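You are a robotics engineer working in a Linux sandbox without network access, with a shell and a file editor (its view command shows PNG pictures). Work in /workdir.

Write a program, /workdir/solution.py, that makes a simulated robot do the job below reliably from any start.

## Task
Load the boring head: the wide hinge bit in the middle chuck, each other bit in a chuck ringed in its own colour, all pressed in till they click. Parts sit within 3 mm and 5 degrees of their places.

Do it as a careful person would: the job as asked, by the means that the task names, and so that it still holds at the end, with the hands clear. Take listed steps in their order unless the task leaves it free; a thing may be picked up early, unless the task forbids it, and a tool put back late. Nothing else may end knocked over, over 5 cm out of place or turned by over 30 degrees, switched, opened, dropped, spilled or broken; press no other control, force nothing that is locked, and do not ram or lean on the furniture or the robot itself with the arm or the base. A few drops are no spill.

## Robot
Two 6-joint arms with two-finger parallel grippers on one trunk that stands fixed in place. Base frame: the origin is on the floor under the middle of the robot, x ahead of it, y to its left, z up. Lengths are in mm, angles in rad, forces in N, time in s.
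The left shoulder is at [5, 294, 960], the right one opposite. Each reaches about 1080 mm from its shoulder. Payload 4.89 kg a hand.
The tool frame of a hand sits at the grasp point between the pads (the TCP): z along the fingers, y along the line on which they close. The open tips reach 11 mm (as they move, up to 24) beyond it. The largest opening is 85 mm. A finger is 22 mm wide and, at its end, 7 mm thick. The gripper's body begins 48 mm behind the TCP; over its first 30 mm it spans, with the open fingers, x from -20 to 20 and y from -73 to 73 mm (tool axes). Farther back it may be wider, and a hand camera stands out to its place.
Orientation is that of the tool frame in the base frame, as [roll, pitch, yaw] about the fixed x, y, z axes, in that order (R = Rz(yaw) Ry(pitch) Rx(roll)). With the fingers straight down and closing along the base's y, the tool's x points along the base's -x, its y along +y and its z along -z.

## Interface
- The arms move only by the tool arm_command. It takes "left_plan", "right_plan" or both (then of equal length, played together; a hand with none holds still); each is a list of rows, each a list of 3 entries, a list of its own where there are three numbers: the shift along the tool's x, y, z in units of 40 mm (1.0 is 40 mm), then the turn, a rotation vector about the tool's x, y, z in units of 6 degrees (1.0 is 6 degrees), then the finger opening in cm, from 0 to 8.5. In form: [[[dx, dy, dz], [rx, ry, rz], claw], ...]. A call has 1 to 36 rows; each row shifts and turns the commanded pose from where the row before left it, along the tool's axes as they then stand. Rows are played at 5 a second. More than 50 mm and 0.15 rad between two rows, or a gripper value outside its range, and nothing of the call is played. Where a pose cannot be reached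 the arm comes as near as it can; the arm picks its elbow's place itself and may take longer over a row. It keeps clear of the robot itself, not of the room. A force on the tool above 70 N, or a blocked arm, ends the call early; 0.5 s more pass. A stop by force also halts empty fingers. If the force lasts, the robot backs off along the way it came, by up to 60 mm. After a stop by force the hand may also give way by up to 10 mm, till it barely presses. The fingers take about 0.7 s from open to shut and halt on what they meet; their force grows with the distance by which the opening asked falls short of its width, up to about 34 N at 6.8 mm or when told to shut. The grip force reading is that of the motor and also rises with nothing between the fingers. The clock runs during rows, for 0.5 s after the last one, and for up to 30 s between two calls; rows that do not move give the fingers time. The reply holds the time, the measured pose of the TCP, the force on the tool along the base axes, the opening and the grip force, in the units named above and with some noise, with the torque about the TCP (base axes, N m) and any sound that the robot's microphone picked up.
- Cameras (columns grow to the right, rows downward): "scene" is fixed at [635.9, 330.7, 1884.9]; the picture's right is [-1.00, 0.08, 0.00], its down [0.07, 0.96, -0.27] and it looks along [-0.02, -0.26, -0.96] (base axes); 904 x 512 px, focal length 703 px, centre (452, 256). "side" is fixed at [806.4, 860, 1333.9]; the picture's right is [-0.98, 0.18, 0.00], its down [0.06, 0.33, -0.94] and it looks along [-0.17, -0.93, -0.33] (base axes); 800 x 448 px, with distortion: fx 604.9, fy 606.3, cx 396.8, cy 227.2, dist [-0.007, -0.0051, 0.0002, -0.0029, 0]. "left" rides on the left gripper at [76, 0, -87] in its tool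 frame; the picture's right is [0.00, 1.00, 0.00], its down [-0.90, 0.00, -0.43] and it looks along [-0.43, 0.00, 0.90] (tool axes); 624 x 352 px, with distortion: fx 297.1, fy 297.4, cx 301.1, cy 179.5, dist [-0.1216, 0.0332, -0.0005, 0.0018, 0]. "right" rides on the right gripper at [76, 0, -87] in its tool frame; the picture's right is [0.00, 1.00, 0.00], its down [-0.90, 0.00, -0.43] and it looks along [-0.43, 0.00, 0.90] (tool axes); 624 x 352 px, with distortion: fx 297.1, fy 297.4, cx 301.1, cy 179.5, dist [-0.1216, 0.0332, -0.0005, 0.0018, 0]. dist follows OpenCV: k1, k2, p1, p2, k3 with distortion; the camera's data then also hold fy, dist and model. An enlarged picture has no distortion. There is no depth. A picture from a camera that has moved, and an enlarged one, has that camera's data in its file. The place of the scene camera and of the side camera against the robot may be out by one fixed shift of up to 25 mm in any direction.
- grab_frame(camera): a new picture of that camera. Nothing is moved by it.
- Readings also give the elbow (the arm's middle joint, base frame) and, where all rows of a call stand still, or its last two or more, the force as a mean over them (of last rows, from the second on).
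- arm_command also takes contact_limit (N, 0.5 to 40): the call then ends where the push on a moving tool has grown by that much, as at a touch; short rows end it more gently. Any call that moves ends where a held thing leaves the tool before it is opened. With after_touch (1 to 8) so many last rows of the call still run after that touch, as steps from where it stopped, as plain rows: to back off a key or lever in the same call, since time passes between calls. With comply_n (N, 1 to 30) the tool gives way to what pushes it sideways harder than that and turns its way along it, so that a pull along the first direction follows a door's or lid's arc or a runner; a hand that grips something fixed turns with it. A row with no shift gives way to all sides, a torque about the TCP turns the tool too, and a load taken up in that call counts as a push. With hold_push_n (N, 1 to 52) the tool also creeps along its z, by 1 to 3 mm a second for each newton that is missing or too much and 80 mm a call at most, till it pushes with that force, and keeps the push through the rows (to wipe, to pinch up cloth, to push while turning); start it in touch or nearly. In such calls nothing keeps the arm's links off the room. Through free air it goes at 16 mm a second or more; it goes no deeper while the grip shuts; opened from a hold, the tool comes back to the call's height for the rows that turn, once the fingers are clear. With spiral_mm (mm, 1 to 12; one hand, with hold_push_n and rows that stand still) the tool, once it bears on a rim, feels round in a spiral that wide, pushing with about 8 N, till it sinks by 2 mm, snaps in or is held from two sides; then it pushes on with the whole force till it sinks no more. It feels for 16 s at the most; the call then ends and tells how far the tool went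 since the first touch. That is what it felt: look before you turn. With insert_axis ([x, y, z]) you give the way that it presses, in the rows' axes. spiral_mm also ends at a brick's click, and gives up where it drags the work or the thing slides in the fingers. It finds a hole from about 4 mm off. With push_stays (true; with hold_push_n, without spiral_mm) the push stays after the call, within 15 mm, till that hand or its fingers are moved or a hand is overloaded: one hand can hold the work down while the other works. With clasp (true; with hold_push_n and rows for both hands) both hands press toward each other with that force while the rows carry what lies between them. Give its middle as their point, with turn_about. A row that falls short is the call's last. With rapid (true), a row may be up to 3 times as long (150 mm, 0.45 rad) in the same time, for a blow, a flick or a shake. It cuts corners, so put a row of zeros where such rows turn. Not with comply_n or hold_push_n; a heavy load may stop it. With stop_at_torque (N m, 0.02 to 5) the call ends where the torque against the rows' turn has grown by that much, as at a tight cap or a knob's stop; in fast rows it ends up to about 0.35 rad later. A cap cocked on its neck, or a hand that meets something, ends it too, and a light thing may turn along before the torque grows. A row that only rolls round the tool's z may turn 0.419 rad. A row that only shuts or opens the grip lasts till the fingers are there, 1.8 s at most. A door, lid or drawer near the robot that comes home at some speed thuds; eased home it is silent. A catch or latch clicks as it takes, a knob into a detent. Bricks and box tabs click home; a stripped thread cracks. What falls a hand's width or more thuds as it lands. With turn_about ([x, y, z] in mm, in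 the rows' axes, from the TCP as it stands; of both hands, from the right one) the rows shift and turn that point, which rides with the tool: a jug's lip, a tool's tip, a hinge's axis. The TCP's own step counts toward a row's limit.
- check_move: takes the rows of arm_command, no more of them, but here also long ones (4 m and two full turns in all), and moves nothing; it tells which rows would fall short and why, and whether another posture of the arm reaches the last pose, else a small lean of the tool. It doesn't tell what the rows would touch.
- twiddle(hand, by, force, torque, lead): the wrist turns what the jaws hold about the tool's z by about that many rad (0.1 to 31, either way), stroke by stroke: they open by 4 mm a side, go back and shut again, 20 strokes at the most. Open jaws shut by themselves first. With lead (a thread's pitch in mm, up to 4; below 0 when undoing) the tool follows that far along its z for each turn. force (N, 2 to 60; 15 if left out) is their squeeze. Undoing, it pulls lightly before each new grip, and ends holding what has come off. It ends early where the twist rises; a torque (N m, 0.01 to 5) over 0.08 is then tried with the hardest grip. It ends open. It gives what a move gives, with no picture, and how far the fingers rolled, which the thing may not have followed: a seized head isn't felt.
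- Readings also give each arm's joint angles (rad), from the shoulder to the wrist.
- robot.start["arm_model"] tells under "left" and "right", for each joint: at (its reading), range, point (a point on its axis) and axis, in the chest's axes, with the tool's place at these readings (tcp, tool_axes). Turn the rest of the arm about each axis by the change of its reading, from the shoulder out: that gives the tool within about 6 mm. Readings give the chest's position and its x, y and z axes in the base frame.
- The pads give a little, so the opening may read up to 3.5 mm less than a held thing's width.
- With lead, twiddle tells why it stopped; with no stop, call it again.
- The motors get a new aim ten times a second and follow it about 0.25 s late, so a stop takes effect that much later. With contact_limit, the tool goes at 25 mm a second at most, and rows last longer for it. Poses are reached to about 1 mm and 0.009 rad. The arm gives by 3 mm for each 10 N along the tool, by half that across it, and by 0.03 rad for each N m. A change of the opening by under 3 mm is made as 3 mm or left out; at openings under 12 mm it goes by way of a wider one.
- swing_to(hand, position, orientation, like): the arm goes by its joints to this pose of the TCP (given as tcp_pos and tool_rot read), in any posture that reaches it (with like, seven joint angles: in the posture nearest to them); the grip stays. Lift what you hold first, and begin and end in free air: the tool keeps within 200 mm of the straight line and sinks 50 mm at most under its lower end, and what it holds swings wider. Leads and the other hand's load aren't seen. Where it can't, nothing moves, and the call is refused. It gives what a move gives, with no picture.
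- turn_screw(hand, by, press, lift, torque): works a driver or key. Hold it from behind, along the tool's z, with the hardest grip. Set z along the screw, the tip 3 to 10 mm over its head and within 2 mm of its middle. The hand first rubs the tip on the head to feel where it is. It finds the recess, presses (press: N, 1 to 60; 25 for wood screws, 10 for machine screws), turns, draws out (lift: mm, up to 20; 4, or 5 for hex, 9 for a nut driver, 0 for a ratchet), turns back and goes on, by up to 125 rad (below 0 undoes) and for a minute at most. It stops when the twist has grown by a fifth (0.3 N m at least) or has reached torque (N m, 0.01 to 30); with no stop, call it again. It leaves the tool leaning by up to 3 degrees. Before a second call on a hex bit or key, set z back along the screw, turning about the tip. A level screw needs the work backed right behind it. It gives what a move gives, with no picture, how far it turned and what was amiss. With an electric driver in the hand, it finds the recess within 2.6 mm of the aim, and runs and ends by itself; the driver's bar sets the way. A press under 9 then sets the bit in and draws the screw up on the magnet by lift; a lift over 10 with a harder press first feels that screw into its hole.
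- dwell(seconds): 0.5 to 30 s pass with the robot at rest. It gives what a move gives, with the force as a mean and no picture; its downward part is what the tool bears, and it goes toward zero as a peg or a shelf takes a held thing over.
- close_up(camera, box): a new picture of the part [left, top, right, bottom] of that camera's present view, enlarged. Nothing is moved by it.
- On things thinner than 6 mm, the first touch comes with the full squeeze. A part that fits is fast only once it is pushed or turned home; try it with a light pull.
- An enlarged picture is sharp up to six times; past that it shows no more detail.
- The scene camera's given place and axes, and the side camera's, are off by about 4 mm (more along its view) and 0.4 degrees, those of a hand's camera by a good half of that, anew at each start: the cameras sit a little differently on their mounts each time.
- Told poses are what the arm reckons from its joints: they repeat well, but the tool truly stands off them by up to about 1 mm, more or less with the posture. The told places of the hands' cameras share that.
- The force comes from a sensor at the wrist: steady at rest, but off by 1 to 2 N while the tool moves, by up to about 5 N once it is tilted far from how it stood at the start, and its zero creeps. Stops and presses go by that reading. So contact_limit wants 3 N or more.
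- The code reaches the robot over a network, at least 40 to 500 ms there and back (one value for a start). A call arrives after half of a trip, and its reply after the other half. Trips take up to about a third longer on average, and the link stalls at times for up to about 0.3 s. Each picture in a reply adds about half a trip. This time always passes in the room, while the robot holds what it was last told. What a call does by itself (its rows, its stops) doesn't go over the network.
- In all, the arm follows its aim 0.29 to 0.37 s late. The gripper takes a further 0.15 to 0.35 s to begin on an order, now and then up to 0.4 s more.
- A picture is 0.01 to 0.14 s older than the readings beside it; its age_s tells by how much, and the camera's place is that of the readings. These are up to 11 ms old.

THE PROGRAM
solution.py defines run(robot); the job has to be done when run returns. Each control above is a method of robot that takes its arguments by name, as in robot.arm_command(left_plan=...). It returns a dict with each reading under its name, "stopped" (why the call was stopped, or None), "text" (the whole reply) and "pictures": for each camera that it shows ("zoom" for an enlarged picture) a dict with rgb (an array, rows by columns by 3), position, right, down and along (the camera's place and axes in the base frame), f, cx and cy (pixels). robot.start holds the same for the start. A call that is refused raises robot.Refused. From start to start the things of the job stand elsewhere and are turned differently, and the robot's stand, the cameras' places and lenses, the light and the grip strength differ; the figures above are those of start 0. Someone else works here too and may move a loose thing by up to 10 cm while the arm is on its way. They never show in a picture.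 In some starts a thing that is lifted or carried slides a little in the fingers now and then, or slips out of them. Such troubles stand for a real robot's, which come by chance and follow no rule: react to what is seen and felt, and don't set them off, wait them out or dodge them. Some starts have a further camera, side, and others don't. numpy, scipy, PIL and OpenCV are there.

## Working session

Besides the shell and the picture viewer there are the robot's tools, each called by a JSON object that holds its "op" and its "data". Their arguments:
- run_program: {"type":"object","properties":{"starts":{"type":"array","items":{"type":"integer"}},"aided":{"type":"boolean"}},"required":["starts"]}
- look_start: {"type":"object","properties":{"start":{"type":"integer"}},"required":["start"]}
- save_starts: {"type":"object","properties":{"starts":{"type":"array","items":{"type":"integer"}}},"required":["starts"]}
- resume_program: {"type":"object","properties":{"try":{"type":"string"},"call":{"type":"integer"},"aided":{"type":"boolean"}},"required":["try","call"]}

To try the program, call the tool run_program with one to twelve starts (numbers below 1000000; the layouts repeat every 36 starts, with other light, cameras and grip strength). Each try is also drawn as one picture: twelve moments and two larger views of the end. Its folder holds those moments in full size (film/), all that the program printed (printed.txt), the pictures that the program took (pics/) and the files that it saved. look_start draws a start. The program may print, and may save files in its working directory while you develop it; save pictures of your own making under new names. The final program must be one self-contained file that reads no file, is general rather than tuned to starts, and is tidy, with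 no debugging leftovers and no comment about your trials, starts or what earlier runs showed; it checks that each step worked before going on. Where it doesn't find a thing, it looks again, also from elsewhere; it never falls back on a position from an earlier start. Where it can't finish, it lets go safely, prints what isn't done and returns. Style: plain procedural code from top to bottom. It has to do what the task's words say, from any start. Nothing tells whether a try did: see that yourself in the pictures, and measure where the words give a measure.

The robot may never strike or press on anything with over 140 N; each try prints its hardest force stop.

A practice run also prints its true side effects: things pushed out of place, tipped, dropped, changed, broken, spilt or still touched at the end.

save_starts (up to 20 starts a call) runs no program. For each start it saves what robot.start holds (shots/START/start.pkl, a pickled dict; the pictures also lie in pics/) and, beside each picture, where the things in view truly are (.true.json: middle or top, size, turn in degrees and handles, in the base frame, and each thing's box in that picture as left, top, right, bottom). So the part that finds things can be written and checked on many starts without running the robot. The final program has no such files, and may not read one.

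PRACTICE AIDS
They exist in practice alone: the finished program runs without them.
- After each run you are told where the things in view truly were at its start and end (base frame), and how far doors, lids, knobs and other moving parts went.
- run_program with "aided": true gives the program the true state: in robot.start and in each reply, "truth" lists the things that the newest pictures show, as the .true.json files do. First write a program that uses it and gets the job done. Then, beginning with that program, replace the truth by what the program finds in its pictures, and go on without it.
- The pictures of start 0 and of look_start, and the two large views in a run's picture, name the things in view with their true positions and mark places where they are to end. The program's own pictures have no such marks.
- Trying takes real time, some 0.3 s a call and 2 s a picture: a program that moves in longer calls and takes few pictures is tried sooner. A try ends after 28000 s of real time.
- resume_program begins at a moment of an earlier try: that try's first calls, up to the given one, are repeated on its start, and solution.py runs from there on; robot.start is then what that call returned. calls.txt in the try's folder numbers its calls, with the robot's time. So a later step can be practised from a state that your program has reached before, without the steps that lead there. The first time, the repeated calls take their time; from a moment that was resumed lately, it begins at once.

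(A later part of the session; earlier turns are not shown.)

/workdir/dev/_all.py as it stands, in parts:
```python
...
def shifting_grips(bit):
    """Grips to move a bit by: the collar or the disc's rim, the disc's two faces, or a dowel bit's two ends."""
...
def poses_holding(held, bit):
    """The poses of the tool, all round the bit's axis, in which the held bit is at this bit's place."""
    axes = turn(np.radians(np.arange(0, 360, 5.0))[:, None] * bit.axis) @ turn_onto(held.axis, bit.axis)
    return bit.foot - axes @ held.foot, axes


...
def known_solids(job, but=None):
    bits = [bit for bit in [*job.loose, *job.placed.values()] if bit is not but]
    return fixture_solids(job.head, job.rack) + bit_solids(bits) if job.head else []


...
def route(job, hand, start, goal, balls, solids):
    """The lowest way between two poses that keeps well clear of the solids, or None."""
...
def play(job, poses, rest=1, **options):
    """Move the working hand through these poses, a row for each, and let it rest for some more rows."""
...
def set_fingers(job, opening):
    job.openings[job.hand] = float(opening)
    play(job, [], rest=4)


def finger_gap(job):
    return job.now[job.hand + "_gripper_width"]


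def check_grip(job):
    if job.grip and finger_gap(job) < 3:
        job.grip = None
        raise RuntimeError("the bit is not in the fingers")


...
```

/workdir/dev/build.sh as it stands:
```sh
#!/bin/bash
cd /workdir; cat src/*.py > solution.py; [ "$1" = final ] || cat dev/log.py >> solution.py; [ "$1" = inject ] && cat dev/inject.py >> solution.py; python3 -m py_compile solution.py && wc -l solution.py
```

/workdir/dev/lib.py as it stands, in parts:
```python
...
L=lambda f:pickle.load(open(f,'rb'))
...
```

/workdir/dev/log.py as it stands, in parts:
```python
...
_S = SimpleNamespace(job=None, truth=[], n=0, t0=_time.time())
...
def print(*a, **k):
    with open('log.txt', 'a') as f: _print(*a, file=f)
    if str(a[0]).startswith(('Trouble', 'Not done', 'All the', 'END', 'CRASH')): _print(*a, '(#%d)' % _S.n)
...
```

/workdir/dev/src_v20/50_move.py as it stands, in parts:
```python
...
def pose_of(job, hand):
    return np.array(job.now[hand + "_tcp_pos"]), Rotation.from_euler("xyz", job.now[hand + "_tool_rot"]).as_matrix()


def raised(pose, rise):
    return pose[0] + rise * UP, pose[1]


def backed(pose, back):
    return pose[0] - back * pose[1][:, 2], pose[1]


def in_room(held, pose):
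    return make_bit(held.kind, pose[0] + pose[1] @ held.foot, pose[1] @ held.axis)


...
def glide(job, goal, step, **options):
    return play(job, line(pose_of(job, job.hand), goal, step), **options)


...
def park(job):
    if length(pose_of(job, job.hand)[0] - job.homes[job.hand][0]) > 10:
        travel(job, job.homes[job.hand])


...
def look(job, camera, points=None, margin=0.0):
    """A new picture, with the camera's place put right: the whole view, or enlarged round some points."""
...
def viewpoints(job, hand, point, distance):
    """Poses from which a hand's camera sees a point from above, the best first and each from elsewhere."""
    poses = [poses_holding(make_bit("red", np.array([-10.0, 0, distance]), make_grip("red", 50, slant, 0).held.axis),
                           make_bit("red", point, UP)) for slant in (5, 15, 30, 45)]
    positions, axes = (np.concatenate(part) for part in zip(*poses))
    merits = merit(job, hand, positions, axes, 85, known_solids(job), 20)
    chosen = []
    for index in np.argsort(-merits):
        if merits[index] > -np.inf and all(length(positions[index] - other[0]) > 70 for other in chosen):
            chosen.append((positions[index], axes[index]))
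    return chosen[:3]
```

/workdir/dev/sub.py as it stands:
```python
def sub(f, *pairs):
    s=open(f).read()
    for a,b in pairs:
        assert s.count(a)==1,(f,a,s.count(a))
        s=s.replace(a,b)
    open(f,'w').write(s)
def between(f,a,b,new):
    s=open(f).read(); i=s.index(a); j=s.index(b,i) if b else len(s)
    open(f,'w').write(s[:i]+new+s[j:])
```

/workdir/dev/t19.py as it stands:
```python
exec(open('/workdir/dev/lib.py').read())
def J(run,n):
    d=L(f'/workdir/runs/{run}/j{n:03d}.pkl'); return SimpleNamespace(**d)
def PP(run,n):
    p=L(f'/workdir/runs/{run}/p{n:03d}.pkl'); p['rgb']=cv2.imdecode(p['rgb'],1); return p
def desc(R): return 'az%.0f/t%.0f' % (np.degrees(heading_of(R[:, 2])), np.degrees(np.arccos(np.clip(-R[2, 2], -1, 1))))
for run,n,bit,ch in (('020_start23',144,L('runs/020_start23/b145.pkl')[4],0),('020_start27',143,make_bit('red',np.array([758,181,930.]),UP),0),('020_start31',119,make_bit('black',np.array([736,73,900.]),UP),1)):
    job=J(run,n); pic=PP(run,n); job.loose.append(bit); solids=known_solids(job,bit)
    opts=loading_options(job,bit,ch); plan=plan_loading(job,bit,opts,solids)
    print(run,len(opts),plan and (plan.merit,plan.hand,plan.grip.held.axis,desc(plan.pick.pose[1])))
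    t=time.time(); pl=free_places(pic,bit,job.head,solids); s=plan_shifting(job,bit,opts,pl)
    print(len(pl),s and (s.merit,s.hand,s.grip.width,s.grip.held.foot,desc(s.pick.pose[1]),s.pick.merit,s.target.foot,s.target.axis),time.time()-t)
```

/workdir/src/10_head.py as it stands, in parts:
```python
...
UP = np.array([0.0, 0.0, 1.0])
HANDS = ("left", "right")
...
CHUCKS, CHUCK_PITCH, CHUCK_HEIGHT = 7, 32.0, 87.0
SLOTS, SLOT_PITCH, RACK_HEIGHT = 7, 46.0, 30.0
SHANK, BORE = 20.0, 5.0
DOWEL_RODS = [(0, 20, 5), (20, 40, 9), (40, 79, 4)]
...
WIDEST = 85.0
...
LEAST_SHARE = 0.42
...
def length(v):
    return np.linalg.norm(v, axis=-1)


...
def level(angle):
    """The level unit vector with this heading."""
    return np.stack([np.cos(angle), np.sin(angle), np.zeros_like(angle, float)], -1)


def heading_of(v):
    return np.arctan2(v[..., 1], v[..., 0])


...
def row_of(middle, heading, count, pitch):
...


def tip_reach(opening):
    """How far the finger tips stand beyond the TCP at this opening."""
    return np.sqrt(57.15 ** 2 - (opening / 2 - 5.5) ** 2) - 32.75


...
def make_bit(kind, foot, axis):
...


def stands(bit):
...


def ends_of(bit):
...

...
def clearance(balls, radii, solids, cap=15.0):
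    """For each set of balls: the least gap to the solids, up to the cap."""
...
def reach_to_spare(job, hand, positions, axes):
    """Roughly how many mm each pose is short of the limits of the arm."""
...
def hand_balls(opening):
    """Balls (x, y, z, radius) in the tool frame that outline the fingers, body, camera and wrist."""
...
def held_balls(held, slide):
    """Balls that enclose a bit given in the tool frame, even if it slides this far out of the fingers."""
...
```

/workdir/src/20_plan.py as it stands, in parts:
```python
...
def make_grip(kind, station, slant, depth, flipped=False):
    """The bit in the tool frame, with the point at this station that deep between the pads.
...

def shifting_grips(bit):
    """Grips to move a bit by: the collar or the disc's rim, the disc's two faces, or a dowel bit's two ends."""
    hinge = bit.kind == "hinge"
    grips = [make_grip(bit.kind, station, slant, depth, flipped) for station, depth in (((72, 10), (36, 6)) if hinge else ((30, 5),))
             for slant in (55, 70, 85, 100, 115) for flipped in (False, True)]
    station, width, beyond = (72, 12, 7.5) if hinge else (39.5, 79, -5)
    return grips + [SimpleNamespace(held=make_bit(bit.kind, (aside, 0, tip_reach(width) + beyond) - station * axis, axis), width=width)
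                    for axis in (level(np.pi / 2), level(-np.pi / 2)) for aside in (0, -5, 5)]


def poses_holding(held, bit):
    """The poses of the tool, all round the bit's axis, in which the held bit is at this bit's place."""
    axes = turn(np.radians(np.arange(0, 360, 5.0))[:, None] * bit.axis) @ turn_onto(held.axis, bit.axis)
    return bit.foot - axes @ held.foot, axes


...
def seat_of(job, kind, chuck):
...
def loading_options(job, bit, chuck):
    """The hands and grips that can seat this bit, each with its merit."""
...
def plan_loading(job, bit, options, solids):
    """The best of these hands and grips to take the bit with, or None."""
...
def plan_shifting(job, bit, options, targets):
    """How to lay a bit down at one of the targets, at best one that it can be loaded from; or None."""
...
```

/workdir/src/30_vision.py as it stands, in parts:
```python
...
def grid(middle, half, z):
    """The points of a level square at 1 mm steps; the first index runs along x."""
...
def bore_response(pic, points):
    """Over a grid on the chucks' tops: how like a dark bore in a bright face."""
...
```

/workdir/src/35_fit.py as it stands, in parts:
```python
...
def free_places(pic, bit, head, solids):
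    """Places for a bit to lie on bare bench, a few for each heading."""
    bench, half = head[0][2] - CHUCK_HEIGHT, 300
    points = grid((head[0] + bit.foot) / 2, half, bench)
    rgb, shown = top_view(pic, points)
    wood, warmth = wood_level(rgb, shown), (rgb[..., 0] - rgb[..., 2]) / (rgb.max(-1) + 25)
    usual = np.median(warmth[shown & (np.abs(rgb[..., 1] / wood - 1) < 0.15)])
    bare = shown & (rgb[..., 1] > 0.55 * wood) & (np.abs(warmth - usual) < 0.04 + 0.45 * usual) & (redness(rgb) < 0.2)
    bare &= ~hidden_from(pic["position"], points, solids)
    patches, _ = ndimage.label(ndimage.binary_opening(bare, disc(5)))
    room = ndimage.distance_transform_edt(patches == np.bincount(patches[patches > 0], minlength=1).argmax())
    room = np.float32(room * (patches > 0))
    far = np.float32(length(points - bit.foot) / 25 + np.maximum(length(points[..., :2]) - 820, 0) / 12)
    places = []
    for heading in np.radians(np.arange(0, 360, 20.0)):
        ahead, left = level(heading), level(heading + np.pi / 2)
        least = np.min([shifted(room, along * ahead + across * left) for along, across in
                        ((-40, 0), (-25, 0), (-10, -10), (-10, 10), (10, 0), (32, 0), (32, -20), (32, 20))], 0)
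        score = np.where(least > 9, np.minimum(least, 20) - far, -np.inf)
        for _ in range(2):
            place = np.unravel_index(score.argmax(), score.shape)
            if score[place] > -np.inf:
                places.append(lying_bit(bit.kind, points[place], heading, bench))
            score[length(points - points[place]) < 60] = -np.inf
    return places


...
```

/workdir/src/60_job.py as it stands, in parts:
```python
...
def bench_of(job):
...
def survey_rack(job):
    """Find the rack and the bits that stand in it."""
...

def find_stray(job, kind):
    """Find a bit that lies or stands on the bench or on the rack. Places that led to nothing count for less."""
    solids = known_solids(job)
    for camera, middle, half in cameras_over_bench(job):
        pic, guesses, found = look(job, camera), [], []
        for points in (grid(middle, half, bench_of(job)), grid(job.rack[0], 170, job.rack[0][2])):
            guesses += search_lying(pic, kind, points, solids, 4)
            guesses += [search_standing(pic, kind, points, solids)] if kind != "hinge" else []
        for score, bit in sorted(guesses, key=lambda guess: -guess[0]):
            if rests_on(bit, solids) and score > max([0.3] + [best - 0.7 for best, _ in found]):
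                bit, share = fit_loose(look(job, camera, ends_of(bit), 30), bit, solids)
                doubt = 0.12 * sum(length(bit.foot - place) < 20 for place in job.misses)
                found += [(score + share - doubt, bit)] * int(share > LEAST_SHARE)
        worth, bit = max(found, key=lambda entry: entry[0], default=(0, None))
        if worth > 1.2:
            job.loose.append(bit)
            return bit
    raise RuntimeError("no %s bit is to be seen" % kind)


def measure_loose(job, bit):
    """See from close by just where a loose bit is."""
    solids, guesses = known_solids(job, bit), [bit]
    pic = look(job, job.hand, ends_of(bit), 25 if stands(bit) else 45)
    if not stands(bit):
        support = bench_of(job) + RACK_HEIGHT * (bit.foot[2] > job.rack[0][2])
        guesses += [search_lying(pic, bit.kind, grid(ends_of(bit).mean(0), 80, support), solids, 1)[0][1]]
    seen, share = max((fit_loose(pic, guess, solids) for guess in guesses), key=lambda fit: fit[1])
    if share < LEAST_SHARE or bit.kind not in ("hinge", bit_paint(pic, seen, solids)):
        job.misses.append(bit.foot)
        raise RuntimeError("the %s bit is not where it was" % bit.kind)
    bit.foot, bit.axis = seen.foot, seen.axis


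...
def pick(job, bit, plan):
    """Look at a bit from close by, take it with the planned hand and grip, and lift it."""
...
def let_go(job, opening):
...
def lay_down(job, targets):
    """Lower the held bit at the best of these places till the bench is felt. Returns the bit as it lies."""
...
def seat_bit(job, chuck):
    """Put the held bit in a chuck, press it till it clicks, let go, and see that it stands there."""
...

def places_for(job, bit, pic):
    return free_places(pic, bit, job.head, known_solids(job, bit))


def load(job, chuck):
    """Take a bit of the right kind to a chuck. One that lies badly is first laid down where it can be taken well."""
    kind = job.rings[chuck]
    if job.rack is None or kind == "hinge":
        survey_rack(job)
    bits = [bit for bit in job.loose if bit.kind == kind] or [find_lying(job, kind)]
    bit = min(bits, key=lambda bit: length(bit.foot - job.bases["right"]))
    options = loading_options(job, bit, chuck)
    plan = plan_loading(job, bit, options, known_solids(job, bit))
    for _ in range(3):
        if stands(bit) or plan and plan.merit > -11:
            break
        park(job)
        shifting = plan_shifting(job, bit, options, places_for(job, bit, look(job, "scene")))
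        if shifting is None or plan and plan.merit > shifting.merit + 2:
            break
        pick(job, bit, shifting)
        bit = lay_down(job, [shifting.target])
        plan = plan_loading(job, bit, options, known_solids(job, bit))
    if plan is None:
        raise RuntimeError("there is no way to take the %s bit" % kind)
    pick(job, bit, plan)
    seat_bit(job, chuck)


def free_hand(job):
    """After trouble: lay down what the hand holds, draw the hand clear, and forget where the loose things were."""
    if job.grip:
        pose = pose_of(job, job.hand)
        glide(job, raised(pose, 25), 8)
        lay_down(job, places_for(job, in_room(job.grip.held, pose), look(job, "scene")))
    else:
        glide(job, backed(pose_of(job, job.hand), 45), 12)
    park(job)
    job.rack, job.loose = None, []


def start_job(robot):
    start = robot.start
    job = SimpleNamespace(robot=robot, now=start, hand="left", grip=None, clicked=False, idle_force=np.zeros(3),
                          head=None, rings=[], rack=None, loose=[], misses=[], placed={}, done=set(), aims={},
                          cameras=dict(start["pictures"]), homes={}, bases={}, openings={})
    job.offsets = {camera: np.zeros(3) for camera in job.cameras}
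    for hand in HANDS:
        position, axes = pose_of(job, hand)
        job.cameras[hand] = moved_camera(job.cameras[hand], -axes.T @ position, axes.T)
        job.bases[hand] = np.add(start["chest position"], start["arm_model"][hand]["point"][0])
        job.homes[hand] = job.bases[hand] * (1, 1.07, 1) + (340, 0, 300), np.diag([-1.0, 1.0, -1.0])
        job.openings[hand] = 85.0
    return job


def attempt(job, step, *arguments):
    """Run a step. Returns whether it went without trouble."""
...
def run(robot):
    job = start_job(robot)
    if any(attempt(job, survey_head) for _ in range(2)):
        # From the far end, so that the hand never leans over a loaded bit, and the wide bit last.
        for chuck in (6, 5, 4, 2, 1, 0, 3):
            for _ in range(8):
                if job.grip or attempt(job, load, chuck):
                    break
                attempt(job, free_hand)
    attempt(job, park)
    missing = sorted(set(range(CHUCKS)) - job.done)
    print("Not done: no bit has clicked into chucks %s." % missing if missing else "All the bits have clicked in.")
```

```bash
cd /workdir && cat >> dev/t19.py <<'E'
job=J('020_start23',144); bit=L('runs/020_start23/b145.pkl')[4]; solids=known_solids(job,bit)
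n=level(job.head[1]+np.pi/2); a=level(job.head[1])
print('head',job.head,'rack',job.rack,'across',(job.rack[0]-job.head[0])@n,'bit',[((e-job.head[0])@a,(e-job.head[0])@n) for e in ends_of(bit)])
for g in shifting_grips(bit)[-6:]:
    pos,ax=poses_holding(g.held,bit); balls=hand_balls(85)
    for i in np.flatnonzero(ax[:,2,2]<-0.9):
        pl=pos[i]+balls[:,:3]@ax[i].T
        c=clearance(pl[:,None],balls[:,3:4],solids); k=c.argmin()
        if c[k]>-14: print(g.held.foot,desc(ax[i]),round(c[k],1),balls[k],[round(reach_to_spare(job,h,pos[i][None],ax[i][None])[0]) for h in HANDS])
E
python3 dev/t19.py | tail -n +7
```

```text
head (array([784.81,  -7.04, 986.88]), np.float64(0.7893804893612258)) rack (array([774.96,  89.49, 929.88]), np.float64(0.7233130233163412)) across 74.97613210756842 bit [(np.float64(-47.536976773994084), np.float64(44.58068088916622)), (np.float64(-124.72922267350259), np.float64(55.75438939256011))]
[ -0.   -39.5    8.19] az124/t9 -10.9 [   0.    0. -115.   48.] [45, 154]
[ -0.   -39.5    8.19] az119/t4 -5.6 [ 18.   -52.5  -29.19   2.  ] [48, 157]
[ -0.   -39.5    8.19] az-27/t1 -2.4 [ 18.   -52.5  -29.19   2.  ] [50, 160]
[ -0.   -39.5    8.19] az-48/t6 0.1 [-11.   -42.5   -8.19   0.  ] [52, 162]
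[ -0.   -39.5    8.19] az-50/t11 -1.6 [  79.    0. -100.   30.] [53, 165]
[ -0.   -39.5    8.19] az-51/t16 -3.3 [  79.    0. -100.   30.] [54, 167]
[ -0.   -39.5    8.19] az-52/t21 -3.7 [-11.   -42.5  -14.19   0.  ] [54, 168]
[ -5.   -39.5    8.19] az119/t4 -10.5 [ 18.   -52.5  -29.19   2.  ] [47, 157]
[ -5.   -39.5    8.19] az-27/t1 -7.3 [ 18.   -52.5  -29.19   2.  ] [49, 159]
[ -5.   -39.5    8.19] az-48/t6 -4.0 [ 18.   -52.5  -29.19   2.  ] [51, 162]
[ -5.   -39.5    8.19] az-50/t11 -0.5 [ 18.   -52.5  -29.19   2.  ] [53, 164]
[ -5.   -39.5    8.19] az-51/t16 -2.9 [  79.    0. -100.   30.] [53, 166]
[ -5.   -39.5    8.19] az-52/t21 -2.4 [  79.    0. -100.   30.] [54, 168]
[  5.   -39.5    8.19] az124/t9 -7.5 [   0.    0. -115.   48.] [46, 154]
[  5.   -39.5    8.19] az119/t4 -3.1 [-11.   -42.5    7.81   0.  ] [48, 157]
[  5.   -39.5    8.19] az-27/t1 -3.5 [-11.   -42.5   -8.19   0.  ] [50, 160]
[  5.   -39.5    8.19] az-48/t6 -4.8 [-11.   -42.5   -8.19   0.  ] [52, 163]
[  5.   -39.5    8.19] az-50/t11 -6.0 [-11.   -42.5   -8.19   0.  ] [54, 165]
[  5.   -39.5    8.19] az-51/t16 -7.1 [-11.   -42.5   -8.19   0.  ] [54, 167]
[  5.   -39.5    8.19] az-52/t21 -8.0 [-11.   -42.5   -8.19   0.  ] [55, 169]
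[-0.   39.5   8.19] az124/t10 -12.7 [   0.    0. -115.   48.] [76, 153]
[-0.   39.5   8.19] az121/t5 -6.4 [-18.    52.5  -29.19   2.  ] [98, 156]
[-0.   39.5   8.19] az63/t1 -3.2 [-18.    52.5  -29.19   2.  ] [121, 159]
[-0.   39.5   8.19] az-47/t5 0.1 [-18.    52.5  -29.19   2.  ] [143, 162]
[-0.   39.5   8.19] az-50/t10 -0.8 [11.   42.5  -8.19  0.  ] [165, 164]
[-0.   39.5   8.19] az-51/t15 -2.0 [11.   42.5  -8.19  0.  ] [187, 166]
[-0.   39.5   8.19] az-52/t20 -3.3 [ 11.    42.5  -14.19   0.  ] [208, 168]
[-0.   39.5   8.19] az-52/t25 -4.9 [ 11.    42.5  -14.19   0.  ] [228, 169]
[-5.   39.5   8.19] az124/t10 -9.5 [   0.    0. -115.   48.] [80, 154]
[-5.   39.5   8.19] az121/t5 -3.5 [ -42.    0. -103.   27.] [103, 157]
[-5.   39.5   8.19] az63/t1 -3.2 [11.   42.5   7.81  0.  ] [125, 160]
[-5.   39.5   8.19] az-47/t5 -4.5 [11.   42.5  -8.19  0.  ] [148, 162]
[-5.   39.5   8.19] az-50/t10 -5.7 [11.   42.5  -8.19  0.  ] [170, 164]
[-5.   39.5   8.19] az-51/t15 -6.8 [11.   42.5  -8.19  0.  ] [192, 166]
[-5.   39.5   8.19] az-52/t20 -7.8 [11.   42.5  -8.19  0.  ] [213, 168]
[-5.   39.5   8.19] az-52/t25 -8.6 [11.   42.5  -8.19  0.  ] [233, 170]
[ 5.   39.5   8.19] az121/t5 -11.3 [-18.    52.5  -29.19   2.  ] [94, 156]
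[ 5.   39.5   8.19] az63/t1 -8.2 [-18.    52.5  -29.19   2.  ] [116, 159]
[ 5.   39.5   8.19] az-47/t5 -4.9 [-18.    52.5  -29.19   2.  ] [138, 161]
[ 5.   39.5   8.19] az-50/t10 -1.4 [-18.    52.5  -29.19   2.  ] [160, 164]
[ 5.   39.5   8.19] az-51/t15 1.3 [ 11.    42.5  -14.19   0.  ] [182, 166]
[ 5.   39.5   8.19] az-52/t20 -0.4 [ 11.    42.5  -14.19   0.  ] [203, 167]
[ 5.   39.5   8.19] az-52/t25 -2.0 [ 11.    42.5  -14.19   0.  ] [223, 169]
```

```bash
cd /workdir && python3 - <<'E'
exec(open('dev/sub.py').read())
V='src/30_vision.py'; F='src/35_fit.py'; Jb='src/60_job.py'; P='src/20_plan.py'; H='src/10_head.py'; M='src/50_move.py'
between(P,'def shifting_grips(','def poses_holding(','''def endwise_grips(kind, station, width, depth, asides):
    """Grips that close along the bit's axis, which lies that deep between the pads and that far to one side."""
    return [SimpleNamespace(held=make_bit(kind, (aside, 0, tip_reach(width) - depth) - station * axis, axis), width=width)
            for axis in (level(np.pi / 2), level(-np.pi / 2)) for aside in asides]


def shifting_grips(bit):
    """Grips to move a bit by: its collar, the disc's rim or faces, or a dowel bit's two ends."""
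    if bit.kind == "hinge":
        stations, endwise = ((72, 10), (36, 6)), endwise_grips("hinge", 72, 12, -7.5, (0, -5, 5))
    else:
        stations, endwise = ((30, 5),), endwise_grips(bit.kind, 39.5, 79, 5, range(-6, 7, 2))
    return [make_grip(bit.kind, station, slant, depth, flipped) for station, depth in stations
            for slant in (55, 70, 85, 100, 115) for flipped in (False, True)] + endwise


''')
sub(M,('axes, 85, known','axes, WIDEST, known'))
s=open(Jb).read().replace('85.0','WIDEST'); open(Jb,'w').write(s)
sub(Jb,('''def measure_loose(''','''def bore_seen(job, chuck):
    """Whether the scene camera sees into a chuck's bore."""
    points = grid(row_of(*job.head, CHUCKS, CHUCK_PITCH)[chuck], 20, job.head[0][2])
    return bore_response(look(job, "scene"), points)[length(points - points[20, 20]) < 3].max() > 0.6


def choose_bit(job, chuck):
    """The bit for a chuck: one that has fallen into it, else the nearest in the rack, else one from elsewhere."""
    kind = job.rings[chuck]
    if job.rack is None or kind == "hinge":
        survey_rack(job)
        fallen = make_bit(kind, seat_of(job, kind, chuck).foot + DETENT * UP, UP)
        if not misses_near(job, fallen) and not bore_seen(job, chuck):
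            job.loose.append(fallen)
            return fallen
    bits = [bit for bit in job.loose if bit.kind == kind]
    return min(bits, key=lambda bit: length(bit.foot - job.bases["right"])) if bits else find_stray(job, kind)


def measure_loose('''),
('''def find_stray(''','''def misses_near(job, bit):
    return sum(length(bit.foot - place) < 20 for place in job.misses)


def find_stray('''),
('''                doubt = 0.12 * sum(length(bit.foot - place) < 20 for place in job.misses)
                found += [(score + share - doubt, bit)] * int(share > LEAST_SHARE)
''','''                if share > LEAST_SHARE:
                    found.append((score + share - 0.12 * misses_near(job, bit), bit))
'''))
between(Jb,'def load(','def start_job(','''def load(job, chuck):
    """Take a bit of the right kind to a chuck. One that lies badly is first laid down where it can be taken well."""
    bit = choose_bit(job, chuck)
    options = loading_options(job, bit, chuck)
    plan = plan_loading(job, bit, options, known_solids(job, bit))
    for _ in range(3):
        if plan and (stands(bit) or plan.merit > -11):
            break
        park(job)
        shifting = plan_shifting(job, bit, options, places_for(job, bit))
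        if shifting is None or plan and plan.merit > shifting.merit + 2:
            break
        pick(job, bit, shifting)
        bit = lay_down(job, [shifting.target])
        plan = plan_loading(job, bit, options, known_solids(job, bit))
    if plan is None:
        job.misses.append(bit.foot)
        raise RuntimeError("there is no way to take the %s bit" % bit.kind)
    pick(job, bit, plan)
    seat_bit(job, chuck)


def lay_aside(job):
    """Lay the held bit on bare bench."""
    glide(job, raised(pose_of(job, job.hand), 25), 8)
    lay_down(job, places_for(job, in_room(job.grip.held, pose_of(job, job.hand))))


def free_hand(job):
    """After trouble: set down what the hand holds, draw the hand clear, and forget where the loose things were."""
    if job.grip is None:
        glide(job, backed(pose_of(job, job.hand), 45), 12)
    elif not attempt(job, lay_aside) and job.grip:
        pose = pose_of(job, job.hand)
        glide(job, raised(pose, bench_of(job) - pose[0][2]), 4, contact_limit=3)
        let_go(job, min(job.grip.width + 8, WIDEST))
    attempt(job, park)
    job.rack, job.loose = None, []


''')
sub(Jb,('''def places_for(job, bit, pic):
    return free_places(pic, bit,''','''def places_for(job, bit):
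    return free_places(look(job, "scene"), bit,'''),
('if job.grip or attempt(job, load, chuck):','if attempt(job, load, chuck):'))
sub(H,('SHANK, BORE = 20.0, 5.0','SHANK, BORE, DETENT = 20.0, 5.0, 7.0'))
sub(F,('''    room = ndimage.distance_transform_edt(patches == np.bincount(patches[patches > 0], minlength=1).argmax())
    room = np.float32(room * (patches > 0))
    far = np.float32(length(points - bit.foot) / 25 + np.maximum(length(points[..., :2]) - 820, 0) / 12)
''','''    if not patches.any():
        return []
    patch = np.uint8(patches == np.bincount(patches[patches > 0]).argmax())
    top = cv2.fillConvexPoly(np.zeros_like(patch), cv2.convexHull(cv2.findNonZero(patch)), 1)
    room, inland = (np.float32(ndimage.distance_transform_edt(area)) for area in (patch, top))
    far = length(points - bit.foot) / 25 + np.maximum(length(points[..., :2]) - 820, 0) / 12 + np.maximum(70 - inland, 0) / 6
'''))
E
python3 dev/t19.py | head -6; cat dev/t9.py
```

```text
020_start23 6 None
36 None 3.8265278339385986
020_start27 8 (np.float64(-5.962589578076855), 'left', array([-0.5 ,  0.  , -0.87]), 'az-10/t30')
36 (np.float64(-54.09370502305402), 'left', 18, array([-28.19,   0.  ,  29.55]), 'az-100/t70', np.float64(-6.94864619084842), array([673.7 ,  19.29, 909.01]), array([-1.,  0.,  0.])) 4.829765319824219
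020_start31 8 (np.float64(-10.503403225253425), 'left', array([-0.5 ,  0.  , -0.87]), 'az-45/t30')
36 (np.float64(-59.94376798419271), 'right', 18, array([-24.57,   0.  ,  36.5 ]), 'az-40/t55', np.float64(-8.276277167867935), array([ 800.67, -123.71,  909.33]), array([-1.,  0.,  0.])) 4.833674192428589
__name__='x'; exec(open('/workdir/dev/t8.py').read())
ims=[]
for s in (map(int,sys.argv[1:]) if sys.argv[1:] else range(36)):
    job=world(s); t=time.time()
    for i,c in [(0,6),(1,5),(2,4),(3,2),(5,1),(4,0)]:
        b=job.loose[i]; st=seat_of(job,b.kind,c); b.foot,b.axis=st.foot,st.axis
    b=job.loose[6]; O=loading_options(job,b,3); p=plan_loading(job,b,O,known_solids(job,b))
    pic=L(f'shots/{s}/start.pkl')['pictures']['scene']; pic=dict(pic,position=pic['position']+np.r_[C[s][2][:2],0])
    T=free_places(pic,b,job.head,known_solids(job,b)); t1=time.time()-t
    q=plan_shifting(job,b,O,T)
    im=pic['rgb'].copy()
    for x in T: cv2.line(im,*[project(pic,x.foot+k*x.axis).astype(int).tolist() for k in (0,78)],(0,0,255),1)
    msg='direct %.1f'%p.merit if p else 'direct none'
    if q:
        draw(pic,bit_outline('hinge',q.target.foot,q.target.axis,pic['position'])[0][::2],im=im); l=plan_loading(job,q.target,O,known_solids(job,b))
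        msg+=' | %s w%d b%d flip%d pick %s %.1f o%d place %s %.1f h %.0f->%.0f load %s'%(q.hand,q.grip.width,q.grip.slant,q.grip.held.axis[0]>0,desc(q.pick.pose[1]),q.pick.merit,q.pick.opening,desc(q.place.pose[1]),q.place.merit,np.degrees(heading_of(b.axis)),np.degrees(heading_of(q.target.axis)),l and '%s%d %.1f'%(l.hand,l.grip.slant,l.merit))
    else: msg+=' | NO SHIFT'
    print(s,len(T),msg,'t %.1f %.1f'%(t1,time.time()-t),flush=True)
    u=project(pic,job.head[0]/2+b.foot/2).astype(int); im=np.pad(im,((200,200),(200,200),(0,0))); ims.append(label(im[u[1]+40:u[1]+360,u[0]+40:u[0]+360],str(s)))
sheet(ims,6,'dev/m.jpg')
```

```bash
cd /workdir && python3 - <<'E'
exec(open('/workdir/dev/lib.py').read())
def desc(R): return 'az%.0f/t%.0f' % (np.degrees(heading_of(R[:, 2])), np.degrees(np.arccos(np.clip(-R[2, 2], -1, 1))))
job=SimpleNamespace(**L('runs/020_start23/j144.pkl')); bit=L('runs/020_start23/b145.pkl')[4]; solids=known_solids(job,bit)
for g in shifting_grips(bit)[10:]:
    pos,ax=poses_holding(g.held,bit); balls=hand_balls(85)
    for i in np.flatnonzero(ax[:,2,2]<-0.9):
        cs=[]
        for back in (0,12,30,60,95):
            pl=pos[i]-back*ax[i][:,2]+balls[:,:3]@ax[i].T
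            c=clearance(pl[:,None],balls[:,3:4],solids); cs.append(c.min())
        if cs[0]>0.5: print(g.held.foot,desc(ax[i]),np.round(cs,1),[round(reach_to_spare(job,h,pos[i][None],ax[i][None])[0]) for h in HANDS])
E
sed -i 's/q.grip.slant,/0,/; s/l.grip.slant,/np.degrees(np.arccos(-l.grip.held.axis[2])),/' dev/t9.py; nproc; (for a in "0 1 2 3 4 5 6 7 8" "9 10 11 12 13 14 15 16 17" "18 19 20 21 22 23 24 25 26" "27 28 29 30 31 32 33 34 35"; do python3 dev/t9.py $a > dev/t9_${a%% *}.txt 2>&1 & done; wait); cat dev/t9_{0,9,18,27}.txt | cut -c1-150
```

```text
[ 6.   39.5   8.19] az-51/t15 [ 0.9  2.3  6.2 15.  15. ] [181, 166]
[ 6.   39.5   8.19] az-52/t20 [ 0.5  0.5  4.4 15.  15. ] [202, 167]
2
0 36 direct none | left w12 b0 flip1 pick -67/27 -4.1 o26 place -105/11 -2.6 h -135->-120 load right40 -9.0 t 1.8 12.8
1 36 direct -9.4 | left w35 b0 flip1 pick -54/9 -2.7 o49 place 0/9 -2.8 h 131->180 load right40 -8.9 t 1.9 14.2
2 36 direct -11.5 | left w35 b0 flip1 pick -15/9 -3.3 o49 place -26/9 -2.9 h 156->160 load right50 -9.0 t 1.7 13.6
3 36 direct none | left w12 b0 flip1 pick -74/11 -2.9 o26 place -176/11 -3.2 h -57->180 load right29 -9.1 t 1.5 12.7
4 36 direct -13.9 | left w12 b0 flip1 pick -24/15 -3.3 o26 place -39/14 -3.0 h 22->-80 load right40 -8.1 t 2.0 18.1
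5 36 direct none | left w12 b0 flip1 pick -21/12 -3.4 o26 place 27/18 -2.9 h 5->80 load left40 -10.0 t 1.4 15.1
6 36 direct -12.9 | left w12 b0 flip1 pick 20/12 -2.9 o26 place 59/11 -2.6 h 49->80 load left40 -9.2 t 1.6 13.6
7 36 direct -17.1 | left w35 b0 flip1 pick -79/6 -4.3 o49 place 82/6 -4.0 h -66->100 load left40 -9.5 t 1.4 11.3
8 36 direct none | left w12 b0 flip1 pick -64/23 -3.6 o26 place -59/11 -2.8 h 0->-80 load right50 -9.5 t 1.4 11.9
9 36 direct none | left w12 b0 flip1 pick -114/16 -12.7 o26 place -69/17 -3.0 h -64->-120 load left40 -9.5 t 1.6 10.4
10 36 direct -10.0 | left w12 b0 flip1 pick 46/11 -2.8 o26 place 39/14 -2.7 h 54->80 load left40 -9.2 t 1.6 13.9
11 36 direct none | left w12 b0 flip1 pick -75/21 -3.4 o26 place -59/11 -2.7 h -15->-80 load right50 -9.2 t 1.5 14.1
12 36 direct none | left w12 b0 flip1 pick -103/15 -2.9 o26 place -115/12 -2.7 h -149->-140 load right40 -9.2 t 1.7 13.7
13 36 direct none | right w12 b0 flip1 pick -6/22 -5.3 o26 place -59/11 -2.7 h 57->-80 load right40 -8.2 t 1.5 14.1
14 36 direct -9.6 | left w12 b0 flip1 pick -160/12 -3.4 o26 place 27/18 -2.9 h 170->80 load left40 -9.7 t 2.0 12.9
15 36 direct -9.2 | left w12 b0 flip1 pick 70/17 -3.0 o26 place 43/19 -3.0 h 121->100 load left40 -9.6 t 1.8 13.7
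16 36 direct none | left w12 b0 flip1 pick -71/30 -4.1 o26 place 39/14 -2.8 h -143->80 load left40 -9.5 t 1.4 16.3
17 36 direct none | left w12 b0 flip1 pick -36/18 -2.9 o26 place -83/13 -2.9 h -92->-120 load left40 -9.8 t 1.6 16.4
18 36 direct -12.3 | left w35 b0 flip1 pick -5/9 -3.2 o49 place 46/9 -3.3 h -174->-140 load left50 -10.1 t 1.9 14.4
19 36 direct none | left w12 b0 flip1 pick -118/12 -3.0 o26 place -27/18 -3.2 h -146->-80 load right40 -8.2 t 1.8 15.6
20 36 direct none | left w12 b0 flip1 pick -105/13 -4.6 o26 place 72/16 -3.8 h -73->120 load left40 -9.3 t 1.7 12.3
21 36 direct none | left w35 b0 flip1 pick -6/9 -2.8 o49 place -46/9 -3.2 h 179->140 load left40 -9.6 t 1.6 14.7
22 36 direct -15.0 | left w12 b0 flip1 pick -20/18 -3.1 o26 place 43/19 -3.1 h 34->100 load left40 -9.7 t 1.5 12.9
23 36 direct none | left w12 b0 flip1 pick 16/12 -2.9 o26 place -158/12 -3.2 h 43->180 load right40 -8.6 t 1.3 15.6
24 36 direct -15.5 | left w12 b0 flip1 pick -135/12 -3.3 o26 place 54/15 -2.9 h -166->100 load left40 -9.5 t 1.7 16.8
25 36 direct none | left w12 b0 flip1 pick -80/19 -3.7 o26 place 39/14 -2.8 h -136->80 load left40 -9.8 t 1.7 14.3
26 36 direct none | left w12 b0 flip1 pick 2/15 -2.9 o26 place -60/11 -3.4 h 48->-80 load right40 -8.1 t 1.6 9.5
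27 36 direct none | left w12 b0 flip1 pick -100/15 -3.0 o26 place -27/18 -3.2 h -145->-80 load right40 -8.1 t 1.9 14.3
28 36 direct none | left w12 b0 flip1 pick -1/25 -3.4 o26 place -128/11 -4.3 h 65->-140 load right40 -8.8 t 1.5 10.1
29 36 direct -14.7 | left w12 b0 flip1 pick -128/14 -3.2 o26 place -123/19 -3.7 h -167->180 load right40 -8.7 t 1.9 17.6
30 36 direct none | left w12 b0 flip1 pick -43/11 -3.6 o26 place -85/11 -2.7 h -48->-80 load right40 -8.2 t 1.6 12.1
31 36 direct none | left w12 b0 flip1 pick -26/22 -3.3 o26 place -27/17 -3.8 h 36->-80 load right40 -8.1 t 1.9 16.6
32 36 direct none | left w12 b0 flip1 pick 6/11 -3.0 o26 place 54/15 -2.8 h 18->100 load left40 -9.3 t 1.8 16.7
33 36 direct none | left w12 b0 flip1 pick -62/22 -3.9 o26 place 39/14 -2.7 h 1->80 load left40 -9.7 t 1.4 19.0
34 36 direct -9.3 | left w35 b0 flip1 pick -47/9 -2.9 o49 place 0/9 -2.8 h 126->180 load right40 -8.7 t 1.7 12.0
35 36 direct none | left w12 b0 flip1 pick -79/18 -2.8 o26 place 105/13 -3.5 h -132->140 load right50 -9.6 t 2.2 11.3
```

```bash
cd /workdir && cat > dev/inject.py <<'E'


# ---- injected drops
import os as _os
_no = int(_os.getcwd().split('start')[-1]) if 'start' in _os.getcwd() else 0
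_rng = np.random.default_rng(_no)
_S.mode = _no % 4; _S.drops = {int(_rng.choice([4, 5, 5, 6] if _S.mode != 1 else [4, 5]))}; _S.carries = 0
_travel = travel
def _drop(job):
    job.openings[job.hand] = job.grip.width + 8; play(job, [], rest=5); set_fingers(job, 0)
    check_grip(job)
def travel(job, goal, slide=0.0):
    if slide and length(pose_of(job, job.hand)[0] - goal[0]) > 40:
        _S.carries += 1
        if _S.carries - 1 in _S.drops and _S.mode in (0, 3):
            balls = np.vstack([hand_balls(finger_gap(job)), held_balls(job.grip.held, slide)])
            path = route(job, job.hand, pose_of(job, job.hand), goal, balls, known_solids(job))
            k = int(_rng.integers(len(path) // 2, len(path) - 1))
            play(job, path[:k], rest=1)
            print('Trouble INJECTED at row %d of %d' % (k, len(path)), job.grip.held.kind, in_room(job.grip.held, pose_of(job, job.hand)).foot)
            _drop(job)
    return _travel(job, goal, slide)
_tap = tap_for_bore
def tap_for_bore(job, seat, hold):
    if _S.carries - 1 in _S.drops and _S.mode == 1:
        _S.drops = set(); raise RuntimeError('INJECTED lay aside')
    r = _tap(job, seat, hold)
    if _S.carries - 1 in _S.drops and _S.mode == 2:
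        _S.drops = set(); print('Trouble INJECTED in chuck', seat.kind); _drop(job)
    return r
E
dev/build.sh inject
```

```text
1431 solution.py
```

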